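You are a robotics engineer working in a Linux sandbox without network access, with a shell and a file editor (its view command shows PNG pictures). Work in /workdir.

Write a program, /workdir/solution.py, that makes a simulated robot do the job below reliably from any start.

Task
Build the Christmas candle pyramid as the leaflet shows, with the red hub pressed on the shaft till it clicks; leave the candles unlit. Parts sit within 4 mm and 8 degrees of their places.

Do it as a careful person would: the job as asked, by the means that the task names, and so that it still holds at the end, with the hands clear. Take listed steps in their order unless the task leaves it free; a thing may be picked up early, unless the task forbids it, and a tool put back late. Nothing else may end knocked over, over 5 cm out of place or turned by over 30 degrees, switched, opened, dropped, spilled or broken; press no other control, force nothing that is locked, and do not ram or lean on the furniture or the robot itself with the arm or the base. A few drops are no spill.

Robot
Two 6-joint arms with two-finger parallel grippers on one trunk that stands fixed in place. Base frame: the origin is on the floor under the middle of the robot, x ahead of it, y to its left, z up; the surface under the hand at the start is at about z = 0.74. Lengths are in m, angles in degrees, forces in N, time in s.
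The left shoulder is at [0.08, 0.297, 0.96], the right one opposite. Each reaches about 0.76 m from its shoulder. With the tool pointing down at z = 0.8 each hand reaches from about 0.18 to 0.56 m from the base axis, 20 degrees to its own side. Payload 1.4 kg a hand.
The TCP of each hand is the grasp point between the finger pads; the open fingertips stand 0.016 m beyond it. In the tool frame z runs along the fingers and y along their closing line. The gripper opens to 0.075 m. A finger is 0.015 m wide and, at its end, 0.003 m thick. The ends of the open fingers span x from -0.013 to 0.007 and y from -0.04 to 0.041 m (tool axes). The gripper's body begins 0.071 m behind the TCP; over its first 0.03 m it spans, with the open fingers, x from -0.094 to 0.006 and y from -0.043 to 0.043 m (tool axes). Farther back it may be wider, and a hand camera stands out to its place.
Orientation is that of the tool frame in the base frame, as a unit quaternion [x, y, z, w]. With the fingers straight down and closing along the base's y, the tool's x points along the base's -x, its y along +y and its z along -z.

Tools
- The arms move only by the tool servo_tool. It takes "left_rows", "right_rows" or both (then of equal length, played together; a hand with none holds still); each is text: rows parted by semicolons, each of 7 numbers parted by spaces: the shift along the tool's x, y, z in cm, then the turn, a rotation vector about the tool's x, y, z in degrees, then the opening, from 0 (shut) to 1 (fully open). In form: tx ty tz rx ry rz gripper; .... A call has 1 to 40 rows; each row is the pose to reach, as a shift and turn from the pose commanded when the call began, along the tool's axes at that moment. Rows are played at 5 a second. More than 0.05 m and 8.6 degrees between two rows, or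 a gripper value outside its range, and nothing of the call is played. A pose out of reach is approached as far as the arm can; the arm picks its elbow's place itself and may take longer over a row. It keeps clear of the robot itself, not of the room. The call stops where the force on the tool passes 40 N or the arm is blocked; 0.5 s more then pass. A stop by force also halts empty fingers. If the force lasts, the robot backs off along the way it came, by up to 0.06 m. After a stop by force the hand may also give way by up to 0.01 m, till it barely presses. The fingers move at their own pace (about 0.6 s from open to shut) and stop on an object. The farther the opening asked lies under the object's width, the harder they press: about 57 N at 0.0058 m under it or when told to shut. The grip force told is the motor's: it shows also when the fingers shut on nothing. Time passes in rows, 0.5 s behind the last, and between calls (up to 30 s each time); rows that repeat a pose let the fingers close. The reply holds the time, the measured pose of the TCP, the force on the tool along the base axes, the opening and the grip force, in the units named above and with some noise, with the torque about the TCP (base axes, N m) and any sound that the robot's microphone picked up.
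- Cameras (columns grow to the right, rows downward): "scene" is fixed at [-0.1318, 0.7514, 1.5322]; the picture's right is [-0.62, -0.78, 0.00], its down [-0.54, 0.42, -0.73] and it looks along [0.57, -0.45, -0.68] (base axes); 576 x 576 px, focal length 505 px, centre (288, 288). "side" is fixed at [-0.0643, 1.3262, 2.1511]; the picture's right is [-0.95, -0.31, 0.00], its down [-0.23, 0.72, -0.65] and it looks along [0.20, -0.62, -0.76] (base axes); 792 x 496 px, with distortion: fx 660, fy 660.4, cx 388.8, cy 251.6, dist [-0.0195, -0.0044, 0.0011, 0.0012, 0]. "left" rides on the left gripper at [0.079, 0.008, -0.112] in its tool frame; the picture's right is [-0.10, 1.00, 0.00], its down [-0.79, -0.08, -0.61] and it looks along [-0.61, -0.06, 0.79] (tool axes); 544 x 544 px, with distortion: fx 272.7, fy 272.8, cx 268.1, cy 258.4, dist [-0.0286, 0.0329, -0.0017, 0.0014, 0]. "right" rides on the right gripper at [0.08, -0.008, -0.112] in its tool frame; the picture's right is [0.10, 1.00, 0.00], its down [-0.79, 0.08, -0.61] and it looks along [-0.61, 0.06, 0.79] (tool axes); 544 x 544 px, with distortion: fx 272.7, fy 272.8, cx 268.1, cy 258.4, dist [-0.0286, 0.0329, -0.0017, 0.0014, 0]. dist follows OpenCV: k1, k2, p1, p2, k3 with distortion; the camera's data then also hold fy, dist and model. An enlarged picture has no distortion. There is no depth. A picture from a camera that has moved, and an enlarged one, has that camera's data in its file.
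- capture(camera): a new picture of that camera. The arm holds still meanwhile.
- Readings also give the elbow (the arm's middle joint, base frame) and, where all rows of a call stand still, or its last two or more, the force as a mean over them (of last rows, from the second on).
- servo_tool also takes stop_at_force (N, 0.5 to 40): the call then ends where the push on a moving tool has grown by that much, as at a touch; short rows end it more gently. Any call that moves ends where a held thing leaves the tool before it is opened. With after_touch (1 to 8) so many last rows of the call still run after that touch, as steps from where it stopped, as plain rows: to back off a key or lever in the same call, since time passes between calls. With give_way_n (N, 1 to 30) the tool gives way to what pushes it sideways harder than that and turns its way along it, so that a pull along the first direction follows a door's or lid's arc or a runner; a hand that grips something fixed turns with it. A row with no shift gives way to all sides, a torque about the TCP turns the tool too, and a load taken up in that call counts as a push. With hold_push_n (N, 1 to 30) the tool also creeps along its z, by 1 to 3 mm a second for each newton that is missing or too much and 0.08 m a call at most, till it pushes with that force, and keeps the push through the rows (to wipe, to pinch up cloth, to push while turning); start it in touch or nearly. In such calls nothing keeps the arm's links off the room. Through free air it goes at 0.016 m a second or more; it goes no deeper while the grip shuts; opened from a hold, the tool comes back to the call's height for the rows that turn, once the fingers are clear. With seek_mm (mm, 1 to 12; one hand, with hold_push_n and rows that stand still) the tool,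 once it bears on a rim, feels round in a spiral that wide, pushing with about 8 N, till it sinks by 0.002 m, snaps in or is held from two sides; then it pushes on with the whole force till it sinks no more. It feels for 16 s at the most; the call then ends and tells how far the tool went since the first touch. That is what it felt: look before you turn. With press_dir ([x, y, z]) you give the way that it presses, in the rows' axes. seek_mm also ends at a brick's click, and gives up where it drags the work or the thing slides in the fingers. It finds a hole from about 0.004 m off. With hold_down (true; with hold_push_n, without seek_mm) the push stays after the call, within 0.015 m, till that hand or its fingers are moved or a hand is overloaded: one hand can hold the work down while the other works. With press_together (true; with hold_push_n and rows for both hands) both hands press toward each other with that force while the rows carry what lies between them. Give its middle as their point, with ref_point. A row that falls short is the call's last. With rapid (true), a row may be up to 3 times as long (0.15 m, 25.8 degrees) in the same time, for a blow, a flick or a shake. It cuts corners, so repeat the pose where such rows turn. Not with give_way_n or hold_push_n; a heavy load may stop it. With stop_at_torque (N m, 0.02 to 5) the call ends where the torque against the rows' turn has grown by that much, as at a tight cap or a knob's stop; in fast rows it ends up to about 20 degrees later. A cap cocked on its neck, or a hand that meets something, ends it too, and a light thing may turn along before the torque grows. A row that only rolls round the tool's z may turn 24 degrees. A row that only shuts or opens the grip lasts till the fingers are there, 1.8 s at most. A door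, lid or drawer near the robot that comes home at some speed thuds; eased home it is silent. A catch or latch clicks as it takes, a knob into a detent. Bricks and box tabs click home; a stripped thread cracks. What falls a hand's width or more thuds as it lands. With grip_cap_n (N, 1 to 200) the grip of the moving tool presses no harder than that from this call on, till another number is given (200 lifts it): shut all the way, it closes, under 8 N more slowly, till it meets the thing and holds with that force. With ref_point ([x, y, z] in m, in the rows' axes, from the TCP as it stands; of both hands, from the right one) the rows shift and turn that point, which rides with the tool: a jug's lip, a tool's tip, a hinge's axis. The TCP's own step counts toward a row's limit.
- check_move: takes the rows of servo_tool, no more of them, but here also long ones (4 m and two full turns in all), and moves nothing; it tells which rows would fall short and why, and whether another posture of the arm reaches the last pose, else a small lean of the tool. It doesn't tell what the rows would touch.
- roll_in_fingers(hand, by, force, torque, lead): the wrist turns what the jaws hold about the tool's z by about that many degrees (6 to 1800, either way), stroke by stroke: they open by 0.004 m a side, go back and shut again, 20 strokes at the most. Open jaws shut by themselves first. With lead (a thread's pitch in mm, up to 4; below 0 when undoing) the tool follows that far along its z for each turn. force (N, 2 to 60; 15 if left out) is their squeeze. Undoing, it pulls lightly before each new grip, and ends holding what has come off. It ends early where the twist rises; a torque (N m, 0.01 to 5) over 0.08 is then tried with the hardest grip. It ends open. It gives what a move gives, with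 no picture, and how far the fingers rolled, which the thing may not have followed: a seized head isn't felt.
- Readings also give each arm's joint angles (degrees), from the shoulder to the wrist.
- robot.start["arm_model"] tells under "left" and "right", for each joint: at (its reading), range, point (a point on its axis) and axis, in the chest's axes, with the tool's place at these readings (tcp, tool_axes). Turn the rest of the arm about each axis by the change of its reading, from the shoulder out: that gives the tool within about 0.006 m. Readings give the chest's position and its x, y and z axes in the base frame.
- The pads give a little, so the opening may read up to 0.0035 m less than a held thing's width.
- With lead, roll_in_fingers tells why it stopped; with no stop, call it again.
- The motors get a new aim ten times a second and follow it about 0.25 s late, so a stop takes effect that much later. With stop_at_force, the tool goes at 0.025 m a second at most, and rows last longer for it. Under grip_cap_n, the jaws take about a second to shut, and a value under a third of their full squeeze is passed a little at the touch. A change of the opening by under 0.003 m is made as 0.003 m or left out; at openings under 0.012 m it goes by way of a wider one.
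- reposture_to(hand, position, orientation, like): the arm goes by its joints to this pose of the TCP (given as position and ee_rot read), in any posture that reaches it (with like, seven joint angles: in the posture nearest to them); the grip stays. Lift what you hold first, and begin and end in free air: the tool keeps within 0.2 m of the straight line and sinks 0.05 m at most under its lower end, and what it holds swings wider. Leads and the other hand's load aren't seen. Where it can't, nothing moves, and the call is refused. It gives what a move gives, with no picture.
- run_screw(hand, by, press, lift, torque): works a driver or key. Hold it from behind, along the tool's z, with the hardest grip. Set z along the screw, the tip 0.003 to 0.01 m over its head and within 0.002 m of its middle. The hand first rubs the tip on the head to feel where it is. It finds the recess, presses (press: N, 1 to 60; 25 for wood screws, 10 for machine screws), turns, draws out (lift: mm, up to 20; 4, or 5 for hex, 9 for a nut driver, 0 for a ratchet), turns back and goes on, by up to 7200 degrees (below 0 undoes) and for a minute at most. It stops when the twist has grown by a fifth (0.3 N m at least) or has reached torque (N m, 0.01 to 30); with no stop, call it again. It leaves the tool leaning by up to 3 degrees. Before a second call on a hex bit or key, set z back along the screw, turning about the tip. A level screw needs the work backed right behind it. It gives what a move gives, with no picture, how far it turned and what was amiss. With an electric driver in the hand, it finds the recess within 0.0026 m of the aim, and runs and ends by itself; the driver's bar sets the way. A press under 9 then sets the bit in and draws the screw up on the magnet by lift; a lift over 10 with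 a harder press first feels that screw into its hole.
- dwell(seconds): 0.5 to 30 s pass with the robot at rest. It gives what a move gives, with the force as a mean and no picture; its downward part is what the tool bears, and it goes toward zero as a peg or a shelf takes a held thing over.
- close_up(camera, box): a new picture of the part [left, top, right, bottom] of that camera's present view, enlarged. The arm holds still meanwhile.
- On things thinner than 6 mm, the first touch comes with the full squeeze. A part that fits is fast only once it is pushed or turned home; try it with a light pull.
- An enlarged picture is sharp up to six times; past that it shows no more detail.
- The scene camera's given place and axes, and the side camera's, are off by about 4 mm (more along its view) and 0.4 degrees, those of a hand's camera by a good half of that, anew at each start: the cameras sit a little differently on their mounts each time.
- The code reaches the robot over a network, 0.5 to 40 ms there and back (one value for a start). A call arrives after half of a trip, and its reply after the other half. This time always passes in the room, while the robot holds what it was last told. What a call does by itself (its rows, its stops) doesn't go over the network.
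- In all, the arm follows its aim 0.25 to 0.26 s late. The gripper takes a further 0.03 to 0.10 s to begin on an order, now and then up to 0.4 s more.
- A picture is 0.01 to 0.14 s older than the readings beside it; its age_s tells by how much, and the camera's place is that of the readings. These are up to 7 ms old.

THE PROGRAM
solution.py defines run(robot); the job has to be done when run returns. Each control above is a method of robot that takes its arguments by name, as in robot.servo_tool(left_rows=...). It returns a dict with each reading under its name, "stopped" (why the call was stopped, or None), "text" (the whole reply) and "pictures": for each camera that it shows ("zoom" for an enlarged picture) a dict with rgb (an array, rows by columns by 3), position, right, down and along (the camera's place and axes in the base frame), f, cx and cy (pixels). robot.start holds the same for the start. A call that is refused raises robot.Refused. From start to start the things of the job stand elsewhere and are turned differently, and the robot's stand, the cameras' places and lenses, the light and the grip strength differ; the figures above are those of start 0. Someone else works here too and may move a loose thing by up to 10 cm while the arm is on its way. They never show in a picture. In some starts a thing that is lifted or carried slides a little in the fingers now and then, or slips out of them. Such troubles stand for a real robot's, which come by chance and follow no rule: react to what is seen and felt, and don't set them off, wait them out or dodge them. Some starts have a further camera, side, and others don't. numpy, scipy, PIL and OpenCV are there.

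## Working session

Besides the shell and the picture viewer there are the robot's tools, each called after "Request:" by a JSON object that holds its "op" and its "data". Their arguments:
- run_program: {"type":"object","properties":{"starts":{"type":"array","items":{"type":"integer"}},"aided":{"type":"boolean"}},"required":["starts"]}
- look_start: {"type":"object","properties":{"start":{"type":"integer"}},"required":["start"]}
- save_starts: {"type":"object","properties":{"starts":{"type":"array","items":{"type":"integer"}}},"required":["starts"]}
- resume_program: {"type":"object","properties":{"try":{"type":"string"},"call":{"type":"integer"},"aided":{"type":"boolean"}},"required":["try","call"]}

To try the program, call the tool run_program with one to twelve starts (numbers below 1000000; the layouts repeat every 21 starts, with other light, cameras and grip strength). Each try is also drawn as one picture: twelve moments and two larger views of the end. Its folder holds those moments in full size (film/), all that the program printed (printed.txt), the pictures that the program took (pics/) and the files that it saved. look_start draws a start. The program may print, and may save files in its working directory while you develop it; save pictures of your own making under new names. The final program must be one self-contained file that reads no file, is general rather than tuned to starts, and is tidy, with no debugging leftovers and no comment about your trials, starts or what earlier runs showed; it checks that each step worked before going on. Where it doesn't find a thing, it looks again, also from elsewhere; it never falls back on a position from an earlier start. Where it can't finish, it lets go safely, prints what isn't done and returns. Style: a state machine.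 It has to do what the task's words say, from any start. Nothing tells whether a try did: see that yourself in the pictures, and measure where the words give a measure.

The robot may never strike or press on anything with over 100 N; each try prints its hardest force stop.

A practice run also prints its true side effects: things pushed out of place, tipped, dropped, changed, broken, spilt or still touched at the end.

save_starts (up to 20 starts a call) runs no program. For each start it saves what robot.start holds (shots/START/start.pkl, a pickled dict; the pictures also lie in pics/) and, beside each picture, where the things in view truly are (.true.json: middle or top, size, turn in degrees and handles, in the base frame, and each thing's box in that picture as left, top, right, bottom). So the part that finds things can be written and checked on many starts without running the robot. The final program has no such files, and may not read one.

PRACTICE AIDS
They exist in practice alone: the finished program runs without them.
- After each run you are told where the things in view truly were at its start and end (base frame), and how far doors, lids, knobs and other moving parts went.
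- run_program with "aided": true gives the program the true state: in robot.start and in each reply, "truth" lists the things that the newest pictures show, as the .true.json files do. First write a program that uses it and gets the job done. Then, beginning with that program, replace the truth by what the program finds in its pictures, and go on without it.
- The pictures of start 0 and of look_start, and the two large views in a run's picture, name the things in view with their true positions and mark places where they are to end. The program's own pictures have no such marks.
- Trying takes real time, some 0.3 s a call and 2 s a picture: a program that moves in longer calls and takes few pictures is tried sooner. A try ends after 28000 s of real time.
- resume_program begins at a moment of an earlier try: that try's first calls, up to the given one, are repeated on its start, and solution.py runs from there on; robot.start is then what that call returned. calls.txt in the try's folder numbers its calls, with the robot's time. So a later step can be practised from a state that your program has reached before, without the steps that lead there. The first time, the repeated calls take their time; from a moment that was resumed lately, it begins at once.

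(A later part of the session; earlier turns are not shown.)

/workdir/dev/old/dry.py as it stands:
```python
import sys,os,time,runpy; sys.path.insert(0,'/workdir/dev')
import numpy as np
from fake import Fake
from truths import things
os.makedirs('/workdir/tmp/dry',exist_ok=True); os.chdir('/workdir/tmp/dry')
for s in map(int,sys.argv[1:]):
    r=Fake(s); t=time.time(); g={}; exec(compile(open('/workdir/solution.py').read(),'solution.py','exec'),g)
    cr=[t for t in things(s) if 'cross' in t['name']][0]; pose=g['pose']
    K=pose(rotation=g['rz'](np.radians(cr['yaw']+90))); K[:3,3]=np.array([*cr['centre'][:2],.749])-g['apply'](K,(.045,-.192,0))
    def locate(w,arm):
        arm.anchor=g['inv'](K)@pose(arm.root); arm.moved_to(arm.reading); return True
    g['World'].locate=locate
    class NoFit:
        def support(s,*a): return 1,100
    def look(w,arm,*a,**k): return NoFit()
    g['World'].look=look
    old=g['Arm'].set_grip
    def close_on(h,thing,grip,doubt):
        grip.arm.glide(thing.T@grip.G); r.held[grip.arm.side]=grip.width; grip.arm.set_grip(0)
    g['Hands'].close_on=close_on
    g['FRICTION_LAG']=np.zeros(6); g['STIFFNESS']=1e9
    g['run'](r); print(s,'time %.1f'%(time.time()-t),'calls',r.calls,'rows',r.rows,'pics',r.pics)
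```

```bash
cd /workdir && cat src/k_job.py
```

```text
# ---------------------------------------------------------------------------------------------
# The job as a state machine. Each state is a method that returns the next state.
# ---------------------------------------------------------------------------------------------

Step = collections.namedtuple('Step', 'name seats pivot')
MOST_STATES, MOST_TROUBLES, MOST_TROUBLES_IN_A_ROW = 700, 40, 9


class Job:
    def __init__(self, robot):
        self.robot, self.world = robot, World(robot)
        self.hands = Hands(self.world)
        self.base, self.turntable, self.snowman, self.cross, self.hub = (
            self.world.named(name)[0] for name in ('base', 'turntable', 'snowman', 'cross', 'hub'))
        base, turntable = self.base, self.turntable

        def seats(carrier, radius, angles, z, *sizes):
            return [Seat(carrier, pose(polar(radius * MM, angle * DEG, z * MM), rz(angle * DEG)), *sizes) for angle in angles]

        self.steps = [Step('turntable', seats(base, 0, [0], 6, 12), None),
                      Step('snowman', seats(turntable, 35, [180], 16, 7), turntable),
                      Step('tree', seats(turntable, 35, [60, -60], 16, 7), turntable),
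                      Step('pillar', seats(base, 73.5, [45, -45, 135, -135], 8, 10), None),
                      Step('cross', seats(base, 0, [0], 133, 12, 2, 56), None),
                      Step('candle', seats(base, 85, [0, 90, -90, 180], 6, 12), base),
                      Step('hub', seats(turntable, 0, [30], 165, 15, 6), turntable),
                      Step('paddle', seats(self.hub, 19, range(0, 360, 60), 7, 13), turntable)]
        self.step, self.route, self.trouble, self.motion = None, NO_ROUTE, None, None
        self.clicked, self.shaken, self.twist, self.most_seated = False, False, 0.0, 0
        self.tries, self.troubles, self.surveys = collections.Counter(), 0, 0

    def run(self, state=None):
        state = state or self.survey
        for _ in range(MOST_STATES):
            log('==', state.__name__, 'call', self.robot.n, 'cpu %.0f' % time.process_time())
            try:
                state = state()
            except Exception as trouble:
                log('!! trouble', repr(trouble), '' if isinstance(trouble, (Blocked, Lost)) else __import__('traceback').format_exc())
                self.trouble, self.troubles, self.shaken = trouble, self.troubles + 1, self.shaken or not isinstance(trouble, NoWay)
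                state = self.recover if self.troubles < MOST_TROUBLES and self.may('recover', MOST_TROUBLES_IN_A_ROW) else None
            if state is None:
                break
        self.finish()

    def may(self, what, most):
        """Counts a try at something since the last part was seated. Returns whether it is allowed."""
        self.tries[what] += 1
        return self.tries[what] <= most

    def free_seats(self, step):
        return [seat for seat in step.seats if not any(part.seat is seat for part in self.world.parts)]

    # ----- finding the parts

    def survey(self):
        """Looks over the whole kit, checks what is known of each part and searches for the others."""
        world, views = self.world, []
        left, right = world.arms
        if not world.things:
            right.glide(right.stand @ pose((0.27, -0.22, 1.02), tool_axes(0, 0)), 30 * MM)
        for arm in world.arms:
            if arm.gain is None and arm is right:
                right.anchor = left.stand @ pose(right.root)
                right.moved_to(right.reading)
            if arm.gain is None:
                world.find_tray(arm)
            else:
                arm.forget()
            stations = [(spot + world.rng.normal(0, 0.015, 2) * bool(self.surveys), slant + world.rng.normal(0, 0.15, 2) * bool(self.surveys), spin)
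                        for spot, slant, spin in STATIONS[arm.side]]
            taken = world.tour(arm, stations, 0.35)
            if len(taken) < len(stations):
                world.find_tray(arm)
                taken = world.tour(arm, stations, 0.35)
            views += taken
        unchecked = [thing for thing in world.things if not world.holder(thing)]
        for _ in range(4):
            for thing in sorted(unchecked, key=lambda thing: len(thing.chain())):
                if all(part.known for part in thing.chain()):
                    unchecked.remove(thing)
                    self.check(thing, views)
            if len(world.things) < len(world.parts):
                self.search_seats(views)
            if len(world.things) < len(world.parts):
                world.find(views, *WHOLE_KIT)
        self.shaken = False
        self.surveys += 1
        return self.survey if len(world.things) < len(world.parts) and self.may('search', 1) else self.choose

    def check(self, thing, views):
        """What has been built is given up only after a closer look."""
        def sits():
            return not thing.seat or self.fixed(thing) or thing.seat.takes(thing, 1.3)

        if thing is self.turntable and thing.seat:
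            self.world.find_turn(thing, views)
        shown = self.world.confirm(thing, thing.T, views, True)
        if not (shown and sits()) and (thing.seat or len(self.world.riders(thing)) > 1):
            shown = self.hands.examine(thing)
            log('   examined', thing.kind.name, shown, thing.seat and thing.seat.miss(thing) / vec(MM, MM, MM, DEG, DEG, DEG))
        if not shown:
            thing.lose()
        elif not sits():
            thing.unseat()

    def fixed(self, thing):
        """Whether later parts sit on the thing, and so show that it sits well."""
        if thing.kind.name == 'pillar':
            return bool(self.cross.seat)
        return thing in (self.turntable, self.cross, self.hub) and self.clicked or len(self.world.riders(thing)) > 1

    def search_seats(self, views):
        """A part that has slipped from the fingers may have fallen into its place."""
        for step in self.steps:
            for seat in self.free_seats(step):
                part = next((part for part in self.world.named(step.name) if not part.known), None)
                if part and (seat.carrier.seat or seat.carrier is self.base and self.base.known):
                    if self.world.confirm(part, seat.T, views, False) and self.hands.examine(part) and seat.takes(part, 1.15):
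                        part.attach(seat.carrier, part.covariance)
                        part.seat = seat

    # ----- the leaflet's steps

    def choose(self):
        """Takes up the first step that isn't done."""
        world, base = self.world, self.base
        seated = sum(bool(part.seat) for part in world.parts)
        if seated > self.most_seated:
            self.most_seated, self.tries = seated, collections.Counter()
        if self.shaken:
            return self.survey
        self.step = next((step for step in self.steps if self.free_seats(step)), None)
        if self.hub.seat and not self.clicked:
            return self.press
        if self.step is None:
            return self.inspect
        if self.step.name not in ('hub', 'paddle') and not self.tries['turn'] and not world.loads() and base.known:
            if abs(self.twist) > 12 * DEG and self.may('turn back', 2):
                self.motion = base, -self.twist, np.zeros(3)
                return self.steer
            if base.T[0, 3] > 18 * MM and self.may('shift', 2):
                self.motion = base, 0.0, vec(0, np.clip(base.T[1, 3], -20 * MM, 20 * MM), 0) - base.T[:3, 3] * (1, 1, 0)
                return self.steer
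        return self.plan

    def router(self, tight=False):
        """The seats at the back come first, as the parts in front would be in the way."""
        world, step = self.world, self.step
        things = [thing for thing in world.named(step.name) if thing.known and not thing.seat]
        if not things or not all(part.known for part in step.seats[0].carrier.chain()):
            raise NoWay('not in sight: ' + ', '.join(part.kind.name for part in world.parts if not part.known))
        things = [thing for thing in things if world.holder(thing)] or [thing for thing in things if not buried(world, thing)] or things
        seats = self.free_seats(step)
        if step.name in ('pillar', 'tree'):
            farthest = max(seat.T[0, 3] for seat in seats)
            seats = [seat for seat in seats if seat.T[0, 3] > farthest - 40 * MM]
        return Router(world, things, seats[:1] if step.name == 'candle' else seats, step.pivot or self.base, self.route, tight)

    def plan(self):
        """Chooses how the next part gets to its seat. The longer that takes, the less it asks of a route."""
        world, step = self.world, self.step
        if step.name == 'snowman' and self.snowman.known:
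            self.hands.study(self.snowman)
        t0 = time.time()  # dev
        span = 0 if not step.pivot else 90 if step.pivot is self.base else 45 if step.name == 'hub' else 180
        turns = [turn * DEG for turn in range(15 - span, span, 15) if turn]
        good = GOOD - max(self.tries['pass'] + self.tries['turn'] - 2, 0) * MM
        route = self.router().best(turns, good)
        if route.score < 3 * MM and not world.loads():
            tight = self.router(tight=True).best(turns, good)
            route = tight if tight.score > 1.4 * route.score else route
        log('   route', step.name, '%.1f' % (route.score * 1000), [(g.arm.side, round(math.acos(-g.G[2, 2]) / DEG), np.round(apply(g.G, (-.003, 0, .006)) * 1000)) for g in route.grips], 'turn %.0f' % (route.turn / DEG), '%.1fs' % (time.time() - t0))
        if not route.score:
            raise NoWay('no grip brings the %s to its place' % step.name)
        self.route = route
        if route.turn and not (route.grips and world.loads()):
            self.tries['turn'] += 1
            self.motion = step.pivot, route.turn, np.zeros(3)
            return self.steer
        return self.take if not world.holder(route.thing) else self.hand_over if route.grips else self.put

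    def steer(self):
        """Turns the rotor or the base, or shifts the base, stroke by stroke."""
        world = self.world
        carrier, turn, shift = self.motion
        handles = world.riders(self.hub) if carrier is self.turntable and self.clicked else [carrier]
        handle, grip, share = stroke(world, handles, carrier, turn, shift)
        if not grip:
            raise NoWay('the %s cannot be moved' % carrier.kind.name)
        log('   stroke', carrier.kind.name, handle.kind.name, grip.arm.side, 'lean %.0f' % (math.acos(-grip.G[2, 2]) / DEG), 'at', grip.G[:3, 3] * 1000, '%.0f' % (turn / DEG), shift * 1000, 'share %.2f' % share, '%.1f' % (grip.score * 1000))
        before = carrier.T
        self.hands.steer(handle, carrier, grip, turn * share, shift * share)
        moved = gap(before, carrier.T)
        log('   moved', moved[:3] * 1000, moved[3:] / DEG)
        self.twist += moved[5] * (carrier is self.base)
        self.motion = carrier, turn and turn - moved[5], shift * (1 - share)
        more = abs(self.motion[1]) > 7 * DEG or share < 1 and np.any(shift)
        return self.steer if more and self.may('stroke', 12) else self.plan if world.loads() else self.choose

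    def take(self):
        self.hands.take(self.route.thing, self.route.grips[0])
        return self.plan

    def hand_over(self):
        self.tries['pass'] += 1
        self.hands.hand_over(self.route.thing, self.route.grips[1], self.route.posture)
        return self.plan

    def put(self):
        """The cross slides down the shaft, over its shoulder, before it meets the pillars."""
        thing, guides = self.route.thing, []
        arm = self.world.holder(thing)
        score, seat, T = self.router().seating(0.0)
        log('   put', arm.side, 'lean %.0f' % (math.acos(-T[2, 2]) / DEG), seat.T[:3, 3] * 1000, '%.1f' % (score * 1000))
        if thing is self.cross:
            axes = (inv(self.turntable.T) @ seat.T)[:3, :3]
            guides = [Seat(self.turntable, pose(EZ * z * MM, axes), 8, 5.5) for z in (172, 156)]
        clicks = arm.clicks
        self.hands.put(arm, guides + [seat], T)
        self.clicked |= thing is self.hub and arm.clicks > clicks
        return self.plan if arm.held else self.verify

    def verify(self):
        """A part that doesn't sit well is taken out and put in again."""
        thing = self.route.thing
        if thing is self.snowman:
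            self.hands.study(thing)
        if not thing.seat.takes(thing) and not (thing is self.hub and self.clicked) and self.may('again', 4):
            thing.unseat()
        return self.choose

    def press(self):
        grip = pressing_grip(self.world, self.hub)
        if not grip or not self.may('press', 4):
            raise NoWay('the hub cannot be pressed home')
        clicks = grip.arm.clicks
        try:
            self.hands.press(self.hub, grip)
        finally:
            self.clicked = grip.arm.clicks > clicks
        self.clicked |= self.tries['press'] > 1 and self.hub.seat.miss(self.hub)[2] > -0.7 * MM
        return self.choose

    def inspect(self):
        """Brings the snowman to the front and looks everything over once more."""
        turn = -yaw_of(self.turntable.local)
        if abs(turn) > 5 * DEG and self.may('front', 3):
            self.motion = self.turntable, turn, np.zeros(3)
            return self.steer
        return self.survey if self.may('inspect', 1) else None

    # ----- troubles and the end

    def recover(self):
        """Frees the hands. A part that is still in one is kept, unless it can't be made out or fails again and again."""
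        self.hands.get_free(self.trouble)
        if self.route.thing:
            self.route.thing.failures += 1
        for arm in self.world.arms:
            if arm.held:
                if not self.hands.regain(arm) or not arm.held.failures % 4:
                    return self.lay_down
                if not isinstance(self.trouble, Lost) or self.trouble.thing is arm.held:
                    return self.plan
        return self.survey

    def lay_down(self):
        self.hands.lay_down(next(arm for arm in self.world.arms if arm.held))
        return self.survey

    def finish(self):
        """Empties the hands, takes them away and tells what isn't done."""
        for arm in self.world.arms:
            if arm.held:
                    self.hands.lay_down(arm)
            for arm in self.world.arms:
                arm.held = None
            self.hands.get_free(self.trouble)
        for arm in self.world.arms:
                self.world.park(arm)
        undone = ['%s (%d)' % (step.name, len(self.free_seats(step))) for step in self.steps if self.free_seats(step)]
        undone += ['pressing the hub'] * (not self.clicked)
        print('Not done: %s. Last trouble: %s.' % (', '.join(undone), self.trouble) if undone else 'The pyramid is built.')


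def run(robot):
    Job(robot).run()
```

```bash
cd /workdir && ls -la tmp/dry*.txt | head -30; cat dev/all.sh; cat dev/mk.sh; cat dev/d.sh
```

```text
-rw-r--r-- 1 agent agent  8975 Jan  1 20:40 tmp/dry0.txt
-rw-r--r-- 1 agent agent  9313 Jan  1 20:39 tmp/dry1.txt
-rw-r--r-- 1 agent agent 10160 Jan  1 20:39 tmp/dry10.txt
-rw-r--r-- 1 agent agent  8952 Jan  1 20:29 tmp/dry11.txt
-rw-r--r-- 1 agent agent  8383 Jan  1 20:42 tmp/dry12.txt
-rw-r--r-- 1 agent agent  8639 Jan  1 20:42 tmp/dry13.txt
-rw-r--r-- 1 agent agent  9743 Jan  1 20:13 tmp/dry14.txt
-rw-r--r-- 1 agent agent  9326 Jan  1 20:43 tmp/dry15.txt
-rw-r--r-- 1 agent agent  9523 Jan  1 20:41 tmp/dry16.txt
-rw-r--r-- 1 agent agent  9461 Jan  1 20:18 tmp/dry17.txt
-rw-r--r-- 1 agent agent  9227 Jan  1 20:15 tmp/dry18.txt
-rw-r--r-- 1 agent agent 10734 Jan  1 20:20 tmp/dry19.txt
-rw-r--r-- 1 agent agent  9125 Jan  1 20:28 tmp/dry2.txt
-rw-r--r-- 1 agent agent  9963 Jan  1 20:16 tmp/dry20.txt
-rw-r--r-- 1 agent agent  9334 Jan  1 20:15 tmp/dry3.txt
-rw-r--r-- 1 agent agent  9918 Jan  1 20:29 tmp/dry4.txt
-rw-r--r-- 1 agent agent  8979 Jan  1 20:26 tmp/dry5.txt
-rw-r--r-- 1 agent agent  9014 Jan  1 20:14 tmp/dry6.txt
-rw-r--r-- 1 agent agent  8779 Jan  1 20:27 tmp/dry7.txt
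-rw-r--r-- 1 agent agent 14011 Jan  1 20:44 tmp/dry8.txt
-rw-r--r-- 1 agent agent  8365 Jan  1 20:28 tmp/dry9.txt
#!/bin/bash
cd /workdir/dev; export OMP_NUM_THREADS=1 OPENBLAS_NUM_THREADS=1
(python3 dry.py ${A:-0 2 4 6 8 10 12 14 16 18 20} > ../tmp/o1 2>&1 & python3 dry.py ${B:-1 3 5 7 9 11 13 15 17 19} > ../tmp/o2 2>&1; wait); sort -n ../tmp/o1 ../tmp/o2 | cut -c1-190
#!/bin/bash
# dev build: sources, hooks and extra lines; mk.sh [-s STOP] [-r RUN CALL] [files]
cd /workdir; X=""
while [[ $1 == -* ]]; do case $1 in
 -s) X+="STOP_AT='$2'"$'\n'; shift 2;;
 -r) X+=$(python3 - <<P
import pickle,base64,glob
c=pickle.load(open(glob.glob('runs/$2*/ck%04d.pkl'%$3)[0],'rb')); c['pictures']={s:dict(a['lens']) for s,a in zip(('left','right'),c['arms'])}
print('RESUME=%r'%base64.b64encode(pickle.dumps(c)))
P
)$'\n'; shift 3;;
esac; done
(cat src/*.py dev/rec.py dev/hook.py; echo "$X"; cat /dev/null "$@") > solution.py; python3 -m py_compile solution.py
#!/bin/bash
# d.sh RUN [from-line-pattern]: the log without the looks
grep -v "^     " /workdir/runs/$1/dev.txt | cut -c1-${W:-150}
```

```bash
cd /workdir && cat src/j_hands.py
```

```text
# ---------------------------------------------------------------------------------------------
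# Handling: each step is aimed and checked through the hands' cameras.
# ---------------------------------------------------------------------------------------------

HOVER = 5 * MM
STUCK = 11.5


class Lost(Exception):
    """A thing is not where it was believed to be."""

    def __init__(self, thing):
        super().__init__('the %s is not where it was' % thing.kind.name)
        self.thing = thing


def resting(scale):
    """How a thing may slide and turn on what it lies on."""
    return spread(vec(1, 1, 0.2) * scale, vec(0.15, 0.15, 1) * scale)


def in_hand(thing, scale):
    """How a thing may shift and swing between the pads, in the tool's axes."""
    lever = np.eye(6)
    lever[:3, 3:] = np.cross(thing.local[:3, 3], np.eye(3))
    return lever @ spread(vec(2, 0.5, 2) * scale, vec(1.5, 4, 1.5) * scale) @ lever.T


def play(thing, scale):
    """How a thing may have moved, and each of the parts that carry it."""
    noises = {}
    for part in thing.chain():
        if isinstance(part, Thing):
            if part.parent is None:
                noises[part] = resting(scale) if part.kind.holds else spread(vec(1, 1, 0) * scale, vec(0, 0, 0.6) * scale)
            elif isinstance(part.parent, Thing):
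                noises[part] = spread(vec(0.3, 0.3, 0.15) * scale, vec(0.6, 0.6, 2) * scale)
            else:
                noises[part] = in_hand(part, scale / 2)
    return noises


def stirred(T, radius, count):
    """Poses on a level spiral out from T, and T again."""
    return [shifted(T, polar(radius * math.sqrt(k / count), k * 1.1)) for k in range(count + 1)] + [T]


class Hands:
    def __init__(self, world):
        self.world = world

    def sight(self, eyes, things, scale, reaches, spot=None, wide=2, least=0.42):
        """Measures things, and what carries them, in enlarged pictures of a spot from each of the eyes and whole
        ones from so many of them. Where they fit badly, it searches wider. Raises Lost for one that isn't there."""
        spot = spot or (things[0].middle, things[0].shape.radius * 1.15 + 5 * MM)
        views = [arm.snap() for arm in eyes[:wide]] + [arm.snap(*spot) for arm in eyes]

        def attempt(scale, reaches):
            fit = self.world.match(eyes, views, {part: noise for thing in things for part, noise in play(thing, scale).items()}, reaches)
            shares = [share * (count >= 20) if count >= 40 or thing is things[0] else 1
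                      for thing in things for share, count in [fit.support(thing)]]
            return min(shares), things[np.argmin(shares)], fit

        share, weakest, fit = attempt(scale, reaches)
        if share < 0.62:
            wider = attempt(7, (20, 12, 6, *reaches[-2:]))
            if wider[0] > max(share + 0.12, 0.55):
                share, weakest, fit = wider
        if share < least:
            raise Lost(weakest)
        self.world.accept(fit)
        return views

    def face(self, thing, views):
        """Finds out which way the snowman faces, or which side of a paddle is up."""
        solids = [solid for solid in self.world.solids() if solid is not thing]
        if thing.kind.name == 'snowman':
            thing.facing = respin(thing, thing.facing + spin_scores(thing.T, thing.shape.spots, views, solids + [thing]))
            log('   facing', '%.1f' % thing.facing.max(), '%.1f' % thing.facing[12:-12].max(), 'yaw %.0f' % (yaw_of(thing.T) / DEG))
        elif thing.shape.flat:
            own, twin = twins(Frame(thing.T, None, thing.shape))
            merits = [refine(frame, views, solids, 1, (4, 2, 1.2))[1] for frame in (own, twin)]
            log('   twin', np.array(merits))
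            if merits[1] > merits[0] + 1:
                thing.local = thing.local @ inv(thing.T) @ twin.T

    def study(self, thing):
        """Looks at the snowman from one side after another till it is clear which way it faces."""
        for k in range(4):
            if thing.facing[0] - max(thing.facing[12:-12].max(), 0) > 4:
                break
            toward = -thing.T[:3, 0] - 0.5 * EZ + self.world.rng.normal(0, 0.2 * k, 3)
            self.face(thing, self.sight([self.world.go_to_see(thing, toward)], [thing], 1, (8, 4, 2, 1.2)))

    def examine(self, thing):
        """Whether a close look, from one side or another, shows a thing about where it is believed to be."""
        inward = unit(thing.chain()[-1].middle - thing.middle + 5 * MM * EX) * (1, 1, 0)
        for k in range(4):
            with contextlib.suppress(Lost, NoWay):
                arm = self.world.go_to_see(thing, inward + vec(0.5, 0, -0.8) + self.world.rng.normal(0, 0.3 * k, 3))
                self.face(thing, self.sight([arm], [thing], 2, (7, 4, 2, 1.2), least=0.5))
                if thing.kind.name == 'snowman':
                    self.study(thing)
                return True
        return False

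    def close_on(self, thing, grip):
        """Goes to just behind the grip's pose, aims, goes in and shuts the fingers.
        Where there is little room, or a finger lands on something, it aims again from close by."""
        arm, near = grip.arm, 12 * MM
        self.world.travel(arm, arm.angles(thing.T @ grip.G @ pose((0, 0, -BACK_OFF)))[0], grip.opening)
        self.sight([arm], [thing], 2, (9, 5, 2.5, 1.2))
        arm.glide(thing.T @ grip.G @ pose((0, 0, -near)), 10 * MM)
        back, landings = near * (not thing.kind.holds or grip.opening < grip.width + TAKE_GAP - MM), 0
        for patience in itertools.count():
            if patience > 10 or landings > 2:
                raise Blocked('the fingers do not get round the %s' % thing.kind.name)
            goal = grip.G @ pose((0, 0, -back))
            arm.hover(thing.T @ goal)
            self.sight([arm], [thing], 0.5, (4, 2, 1.2), least=0.3)
            miss = gap(arm.hand.T, thing.T @ goal)[:3] @ arm.hand.T[:3, :3]
            log('   grasp', 'near' if back else 'miss', miss * 1000, arm.force)
            aimed = (np.abs(miss) < vec(2.2, 1.5, 2.2) * MM * (1 + patience / 6)).all()
            landed = miss[2] > 4 * MM and not back
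            if aimed and not back:
                break
            if aimed or landed:
                back, arm.droop, landings = near - back, arm.droop * aimed, landings + landed
        arm.set_grip(0)
        log('   width', arm.width * 1000, grip.width * 1000)
        if not -5 * MM < arm.width - grip.width < 6 * MM:
            arm.set_grip(grip.opening)
            raise Lost(thing)

    def hold(self, arm, thing):
        thing.attach(arm.hand, spread(0.5, 0.5))
        thing.local = inv(thing.kind.squared(inv(thing.local), arm.width))
        arm.held, thing.seat, thing.facing = thing, None, thing.facing * 0.6

    def open(self, arm):
        arm.held = None
        arm.set_grip(arm.width + LEAVE_GAP + 2 * MM)

    def ways_out(self, arm):
        """Poses a little way off, the freest first."""
        T = arm.hand.T
        ways = unit(vec(*filter(any, itertools.product((-1, 0, 1), repeat=3)))) @ T[:3, :3].T
        poses = shifted(T, ways * np.linspace(0.25, 1, 4)[:, None, None] * BACK_OFF)
        q, room = arm.angles(poses)
        clear = self.world.space(arm).clearance(q, arm.width, arm.load()).reshape(room.shape)
        merit = 2 * clear.min(0) + clear[-1] + 10 * MM * ways @ (EZ if arm.held else -T[:3, 2]) + np.minimum(room[-1], 0)
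        return poses[-1, np.argsort(-merit)[:5]]

    def withdraw(self, arm, T, speed):
        """Goes to a pose or, if that is out of reach, some other way into the open."""
        try:
            arm.glide(T, speed)
        except (NoWay, Short) as trouble:
            log('   withdraw', repr(trouble))
            for T in self.ways_out(arm):
                with contextlib.suppress(NoWay, Short):
                    arm.glide(T, speed)
                    return arm.settle()
            raise

    def back_off(self, arm):
        self.withdraw(arm, arm.hand.T @ pose((0, 0, -BACK_OFF)), 8 * MM)

    def lift(self, arm):
        """Raises the hand till what it holds is clear of all else."""
        T = shifted(arm.hand.T, np.outer((25, 35, 45, 55, 65), EZ) * MM)
        q, room = arm.angles(T)
        clear = self.world.space(arm).clearance(q, arm.width, arm.load())
        self.withdraw(arm, T[np.argmax((room > 0) & (clear > 2 * MM))], 6 * MM)

    def glance(self, arm):
        """Measures the held thing with the hand's own camera, if the fingers leave enough of it in sight."""
        if arm.width < 2 * MM:
            raise Lost(arm.held)
        try:
            self.face(arm.held, self.sight([arm], [arm.held], 2, (7, 4, 2, 1.2), least=0.6))
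        except Lost:
            arm.held.covariance = arm.held.covariance + in_hand(arm.held, 1)

    def take(self, thing, grip):
        arm = grip.arm
        self.world.park(self.world.other(arm))
        self.close_on(thing, grip)
        T = arm.hand.T
        self.hold(arm, thing)
        self.lift(arm)
        log('   lifted', arm.force)
        if arm.force[2] < -STUCK:
            arm.glide(T, 4 * MM)
            thing.unseat()
            self.open(arm)
            raise Blocked('the %s is stuck' % thing.kind.name)
        self.glance(arm)

    def hand_over(self, thing, grip, posture):
        world, taker = self.world, grip.arm
        giver = world.other(taker)
        world.park(taker)
        world.travel(giver, posture)
        self.glance(giver)
        self.close_on(thing, grip)
        self.hold(taker, thing)
        self.open(giver)
        self.back_off(giver)
        self.glance(taker)
        world.park(giver)

    def measure(self, eyes, seat, scale, reaches, strain=0.0, wide=1):
        """How far the held thing is off a seat's axis and above its floor."""
        arm, thing = eyes[0], eyes[0].held
        spot = (seat.T[:3, 3] + EZ * seat.depth + thing.middle) / 2, max(50 * MM, 0.85 * thing.shape.radius)
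        arm.strain = strain
        try:
            views = self.sight(eyes, [thing, seat.carrier], scale, reaches, spot, wide)
        finally:
            arm.strain = 0.0
        if wide > 1:
            self.face(thing, views)
        miss = seat.miss(thing)
        log('   at', (miss[:3] + EZ * seat.depth) * 1000, miss[3:] / DEG, 'short', arm.shortfall() * 1000, arm.force)
        return norm(miss[:2]), -miss[2]

    def insert(self, eyes, seat):
        """Lines the held thing up over a seat, feels for the hole and lowers the thing into it."""
        arm, thing = eyes[0], eyes[0].held

        def over(height):
            return shifted(seat.goal(thing), EZ * height) @ inv(thing.local)

        for attempt in range(8):
            for _ in range(3):
                arm.hover(over(seat.depth + HOVER))
                if self.measure(eyes, seat, 0.5, (4, 2, 1))[0] < 2.2 * MM:
                    break
            arm.creep([over(seat.depth + MM)] + stirred(over(seat.depth - 3.5 * MM), min(1.5 + attempt / 2, 3) * MM, 6 + 2 * attempt))
            aside, height = self.measure(eyes, seat, 0.6, (4, 2, 1), 0.3)
            stalls = 0
            while height > seat.slack and stalls < 3:
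                if height > seat.depth - 1.5 * MM and (aside > 1.1 * MM or stalls):
                    break
                before, push = height, 2 * stalls + 1.5 * (seat.slack < 2 * MM)
                arm.creep(stirred(over(max(height - (4 if stalls else 9) * MM, 0)), MM, 5), push)
                aside, height = self.measure(eyes, seat, 0.7, (5, 2.5, 1.2), push / 6)
                stalls += height > before - 1.5 * MM
            if height <= seat.slack:
                return
            arm.creep([shifted(arm.hand.T, EZ * (seat.depth + 2 * HOVER - height))])
        raise Blocked('it does not go in')

    def put(self, arm, seats, T):
        """Brings the held thing through some guides into the last of the seats, where the hand's pose will be T."""
        world, thing, seat = self.world, arm.held, seats[-1]
        world.park(world.other(arm))
        mouth = seats[0].T[:3, 3] + EZ * seats[0].depth
        world.travel(arm, arm.angles(shifted(T, mouth + EZ * 15 * MM - seat.T[:3, 3]))[0])
        eyes = world.watch(arm, mouth + np.vstack([with_z(ring(12 * MM, 4), z * MM) for z in (2, 20)]), [thing])
        log('   eyes', len(eyes), [unit(mouth - eye.camera.T[:3, 3]) for eye in eyes], norm(mouth - eyes[-1].camera.T[:3, 3]))
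        self.measure(eyes, seats[0], 2, (8, 4, 2, 1.2), wide=2)
        if norm(seats[0].miss(thing)[3:]) > 20 * DEG:
            return
        for stage in seats:
            self.insert(eyes, stage)
        arm.creep([arm.hand.T])
        thing.attach(seat.carrier, spread(0.8, 1.5))
        thing.seat, thing.facing = seat, thing.facing * 0.3
        self.open(arm)
        self.back_off(arm)
        self.face(thing, self.sight(eyes, [thing, seat.carrier], 1.5, (5, 2.5, 1.2)))
        log('   final', seat.miss(thing) / vec(MM, MM, MM, DEG, DEG, DEG), 'at', thing.local[:3, 3] * 1000)

    def press(self, thing, grip):
        """Presses a thing straight down, harder and harder, till it clicks."""
        arm = grip.arm
        self.world.park(self.world.other(arm))
        self.close_on(thing, grip)
        T, clicks = arm.hand.T, arm.clicks
        T = shifted(T, EZ * min(thing.seat.miss(thing)[2], 0))
        log('   press', arm.side, 'lead', arm.lead(arm.q, -EZ * 25) / DEG, 'miss', thing.seat.miss(thing)[:3] * 1000)
        for push in np.linspace(0, MOST_PUSH, 11)[1:]:
            clicked = arm.clicks > clicks
            arm.creep([T, T], push)
            log('   push', push, 'defl', (arm.aim() - arm.reading) / DEG, 'force', arm.force, 'short', arm.shortfall() * 1000)
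            if clicked or arm.clicks > clicks and arm.force[2] > 28:
                break
        arm.creep([T])
        self.open(arm)
        self.back_off(arm)
        self.sight([arm], [thing], 2, (7, 4, 2, 1.2))
        log('   pressed', thing.seat.miss(thing) / vec(MM, MM, MM, DEG, DEG, DEG), 'at', thing.local[:3, 3] * 1000, 'base', thing.chain()[-1].T[:3, 3] * 1000)

    def steer(self, handle, carrier, grip, turn, shift):
        """Turns and shifts a carrier by a handle: itself or a part that sits on it."""
        arm = grip.arm
        self.world.park(self.world.other(arm))
        self.close_on(handle, grip)
        start, parent = arm.hand.T, carrier.parent
        shares = np.linspace(0, 1, 2 + int(max(abs(turn) / (5 * DEG), norm(shift) / (5 * MM))))[1:]
        goals, lead = np.array([steering(carrier, turn * share, shift * share) @ start for share in shares]), np.zeros(3)
        try:
            arm.follow(arm.angles(goals)[0], 8 * MM)
            for _ in range(3):
                lag = (goals[-1] - arm.hand.T)[:3, 3] * (1, 1, 0)
                log('   lag', lag * 1000, arm.force)
                if norm(lag) > 5 * MM and norm(lead + lag) < 40 * MM and arm.angles(shifted(goals[-1], lead + lag))[1] > 0:
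                    lead = lead + lag
                    arm.glide(shifted(goals[-1], lead), 6 * MM)
            if lead.any():
                arm.creep([arm.hand.T])
        finally:
            motion = arm.hand.T @ inv(start)
            drift = (apply(motion, carrier.T[:3, 3]) - carrier.T[:3, 3]) * (1, 1, 0)
            T = steering(carrier, yaw_of(motion), drift * (parent is None)) @ carrier.T
            carrier.local = T if parent is None else inv(parent.T) @ T
        log('   steered', yaw_of(motion) / DEG, drift * 1000, arm.force)
        self.open(arm)
        self.back_off(arm)
        self.sight([arm], [handle], 3, (12, 7, 3.5, 1.5))

    # ----- after a trouble

    def get_free(self, trouble=None):
        """Finds out what the hands still hold. An empty one opens and backs off; then a full one rises."""
        world, stopped = self.world, isinstance(trouble, Stopped)
        reply = world.arms[0].robot.dwell(seconds=1)
        for arm in world.arms:
            arm.take_in(reply)
            arm.droop, arm.command = np.zeros(3), arm.read_pose(reply) if stopped else arm.command
            if arm.held and (arm.width < 2 * MM or '(%s hand): the held thing left' % arm.side in str(trouble)):
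                arm.held.lose()
                arm.held = None
        for arm in sorted(world.arms, key=lambda arm: bool(arm.held)):
            if not arm.held and not arm.grip:
                self.open(arm)
            with contextlib.suppress(NoWay, Short):
                if world.space(arm).clearance(arm.q, arm.width, arm.load()) < 6 * MM:
                    self.lift(arm) if arm.held else self.back_off(arm)
            if stopped:
                arm.settle()

    def regain(self, arm):
        """Finds the held thing, however it has slid between the pads. Returns whether it did."""
        world, thing, pads = self.world, arm.held, arm.hand.T[:3, 3]
        eyes = world.watch(arm, pads + with_z(ring(25 * MM, 4), -20 * MM), [thing])
        views = world.look(eyes, pads - EZ * 0.4 * thing.shape.radius, 1.6 * thing.shape.radius, (9, 5, 2.5))[0]
        frames = [Frame(T, None, thing.shape) for T in slid_poses(thing, views, world.rng)]
        frame, share = best_fit(frames, views, [solid for solid in world.solids() if solid is not thing], 3, (9, 5, 2.5))
        log('   regain', '%.2f' % share, gap(thing.T, frame.T) / vec(MM, MM, MM, DEG, DEG, DEG))
        if share < 0.5:
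            return False
        thing.local, thing.covariance, thing.facing = inv(arm.hand.T) @ frame.T, spread(1.5, 2), thing.facing * 0.3
        return True

    def lay_down(self, arm):
        world, thing = self.world, arm.held
        world.park(world.other(arm))
        T = resting_pose(world, arm)
        world.travel(arm, arm.angles(shifted(T, EZ * 20 * MM))[0])
        arm.glide(T, 4 * MM)
        thing.unseat()
        self.open(arm)
        self.back_off(arm)
```

```bash
cd /workdir && grep -E "stroke|route" tmp/dry8.txt | cut -c1-150 | head -70; tail -3 tmp/dry8.txt | cut -c1-200; wc tmp/dry8.txt
```

```text
   route turntable 12.9 [('right', 36, array([  1.,  -0., 137.]))] turn 0 0.3s
   route turntable 13.0 [] turn 0 0.0s
   route snowman 11.4 [('left', 48, array([ 1., -0., 45.]))] turn 0 0.7s
   route snowman 11.7 [] turn 0 0.0s
   route tree 7.2 [('right', 60, array([ 3.,  1., 50.]))] turn 0 1.5s
   route tree 9.5 [] turn 0 0.0s
   route tree 12.3 [('left', 15, array([ 1.,  0., 37.]))] turn 0 1.2s
   route tree 12.8 [] turn 0 0.0s
   route pillar 13.0 [('right', 42, array([ -0.,   0., 118.]))] turn 0 1.3s
   route pillar 12.9 [] turn 0 0.0s
   route pillar 12.9 [('left', 36, array([ -0.,   0., 118.]))] turn 0 0.9s
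   route pillar 13.0 [] turn 0 0.0s
   route pillar 13.0 [('right', 24, array([  0.,  -0., 118.]))] turn 0 1.0s
   route pillar 13.0 [] turn 0 0.0s
   route pillar 13.0 [('left', 42, array([ 0.,  0., 68.]))] turn 0 0.5s
   route pillar 13.0 [] turn 0 0.0s
   route cross 12.4 [('right', 42, array([-2., -1., 23.]))] turn 0 0.2s
   route cross 12.9 [] turn 0 0.0s
   route candle 9.7 [('left', 30, array([ 0.,  0., 56.]))] turn 75 6.3s
   stroke base base left lean 20 at [ -0.57 100.68  27.16] 75 [0. 0. 0.] share 1.00 9.3
   route candle 12.3 [('left', 30, array([ 0.,  0., 56.]))] turn 0 3.2s
   route candle 12.2 [] turn 0 0.0s
   stroke base base left lean 22 at [ -0.57 101.36  26.32] -75 [0. 0. 0.] share 1.00 10.2
   route candle 12.9 [('left', 15, array([ 0.,  0., 56.]))] turn 0 2.9s
   route candle 12.9 [] turn 0 0.0s
   route candle 12.5 [('right', 42, array([-0., -0., 56.]))] turn 0 1.2s
   route candle 12.4 [] turn 0 0.0s
   route candle 12.9 [('left', 42, array([-0.,  0., 56.]))] turn 0 1.0s
   route candle 12.9 [] turn 0 0.0s
   route hub 12.2 [('right', 48, array([-2.,  0., 33.]))] turn 0 0.3s
   route hub 12.7 [] turn 0 0.0s
   route paddle 10.7 [('left', 48, array([32.,  0., 25.]))] turn 0 2.7s
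   route paddle 12.7 [] turn 0 0.0s
   route paddle 9.3 [('left', 54, array([32.,  0., 25.]))] turn 0 2.2s
   route paddle 11.2 [] turn 0 0.0s
   route paddle 6.4 [('left', 90, array([37., -5., 18.]))] turn 0 1.6s
   route paddle 8.4 [] turn 0 0.0s
   route paddle 6.6 [('left', 42, array([35.,  0., 19.]))] turn -105 10.2s
   stroke turntable paddle left lean 54 at [24.98  0.   25.98] -105 [0. 0. 0.] share 1.00 10.9
   route paddle 9.1 [('left', 42, array([33.,  0., 25.]))] turn 0 0.8s
   route paddle 10.9 [] turn 0 0.0s
   route paddle 6.8 [('left', 42, array([33.,  0., 25.]))] turn -60 5.2s
   stroke turntable paddle left lean 60 at [29.51 -0.   19.29] -60 [0. 0. 0.] share 1.00 4.6
   route paddle 3.1 [('left', 57, array([70., -4., 23.])), ('right', 90, array([36.,  1., 18.]))] turn 135 9.9s
   stroke turntable paddle left lean 60 at [29.51 -0.   19.29] 135 [0. 0. 0.] share 0.86 7.5
   stroke turntable paddle left lean 42 at [29.16  0.   21.56] 19 [0. 0. 0.] share 1.00 12.9
   route paddle 5.9 [('left', 42, array([20.,  0., 25.]))] turn -135 5.2s
   stroke turntable paddle left lean 54 at [28.63  0.   20.07] -135 [0. 0. 0.] share 0.57 9.8
   stroke turntable paddle right lean 60 at [29.51 -0.   19.29] -58 [0. 0. 0.] share 1.00 5.0
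   route paddle 6.5 [('left', 49, array([69., -4., 23.])), ('right', 105, array([ 2.,  0., 21.])), ('left', 30, array([36.,  0., 19.]))] turn 90 23.2s
   stroke turntable paddle left lean 45 at [29.  -0.  21.2] 90 [0. 0. 0.] share 1.00 8.6
   route paddle 6.4 [('left', 42, array([20.,  0., 25.]))] turn -90 5.3s
   stroke turntable paddle left lean 45 at [26.72  0.   27.14] -90 [0. 0. 0.] share 1.00 11.3
   route paddle 3.1 [('left', 57, array([70., -4., 23.])), ('right', 90, array([36.,  1., 18.]))] turn 135 9.8s
   stroke turntable paddle left lean 60 at [29.51 -0.   19.29] 135 [0. 0. 0.] share 0.86 7.5
   stroke turntable paddle left lean 48 at [28.86  0.   20.83] 19 [0. 0. 0.] share 1.00 12.6
   route paddle 5.9 [('left', 42, array([20.,  0., 25.]))] turn -135 5.0s
   stroke turntable paddle left lean 54 at [28.63  0.   20.07] -135 [0. 0. 0.] share 0.57 9.8
   stroke turntable paddle right lean 60 at [29.51 -0.   19.29] -58 [0. 0. 0.] share 1.00 5.0
   route paddle 2.8 [('left', 57, array([70., -4., 23.])), ('right', 90, array([36.,  1., 18.]))] turn 150 15.3s
   stroke turntable paddle left lean 45 at [29.  -0.  21.2] 150 [0. 0. 0.] share 0.75 8.6
   stroke turntable paddle left lean 48 at [28.86  0.   20.83] 37 [0. 0. 0.] share 1.00 12.3
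   route paddle 1.6 [('left', 48, array([19.,  0., 25.]))] turn 120 5.9s
   stroke turntable paddle right lean 90 at [ 34.5 -11.   18.3] 120 [0. 0. 0.] share 0.92 4.5
   stroke turntable paddle left lean 30 at [42.01 -0.   22.91] 10 [0. 0. 0.] share 1.00 12.7
   route paddle 4.6 [('left', 48, array([19.,  0., 25.]))] turn 0 0.7s
   route paddle 5.5 [] turn 0 0.0s
   route paddle 6.5 [('left', 49, array([69., -4., 23.])), ('right', 24, array([ 2.,  0., 21.])), ('left', 60, array([35.,  0., 25.]))] turn -90 5.9s
   stroke turntable paddle left lean 45 at [26.72  0.   27.14] -90 [0. 0. 0.] share 1.00 11.3
   route paddle 6.5 [('left', 49, array([69., -4., 23.])), ('right', 24, array([ 2.,  0., 21.])), ('left', 60, array([35.,  0., 25.]))] turn 0 5.4s
   lag [ 0.06 -0.03  0.  ] [-0.39  0.1  -0.61]
   lag [ 0.06 -0.03  0.  ] [-0.39  0.1  -0.61]
   moved [0. 0. 0.] [ -0.    -0.   -64.99]
  219  2431 14011 tmp/dry8.txt
```

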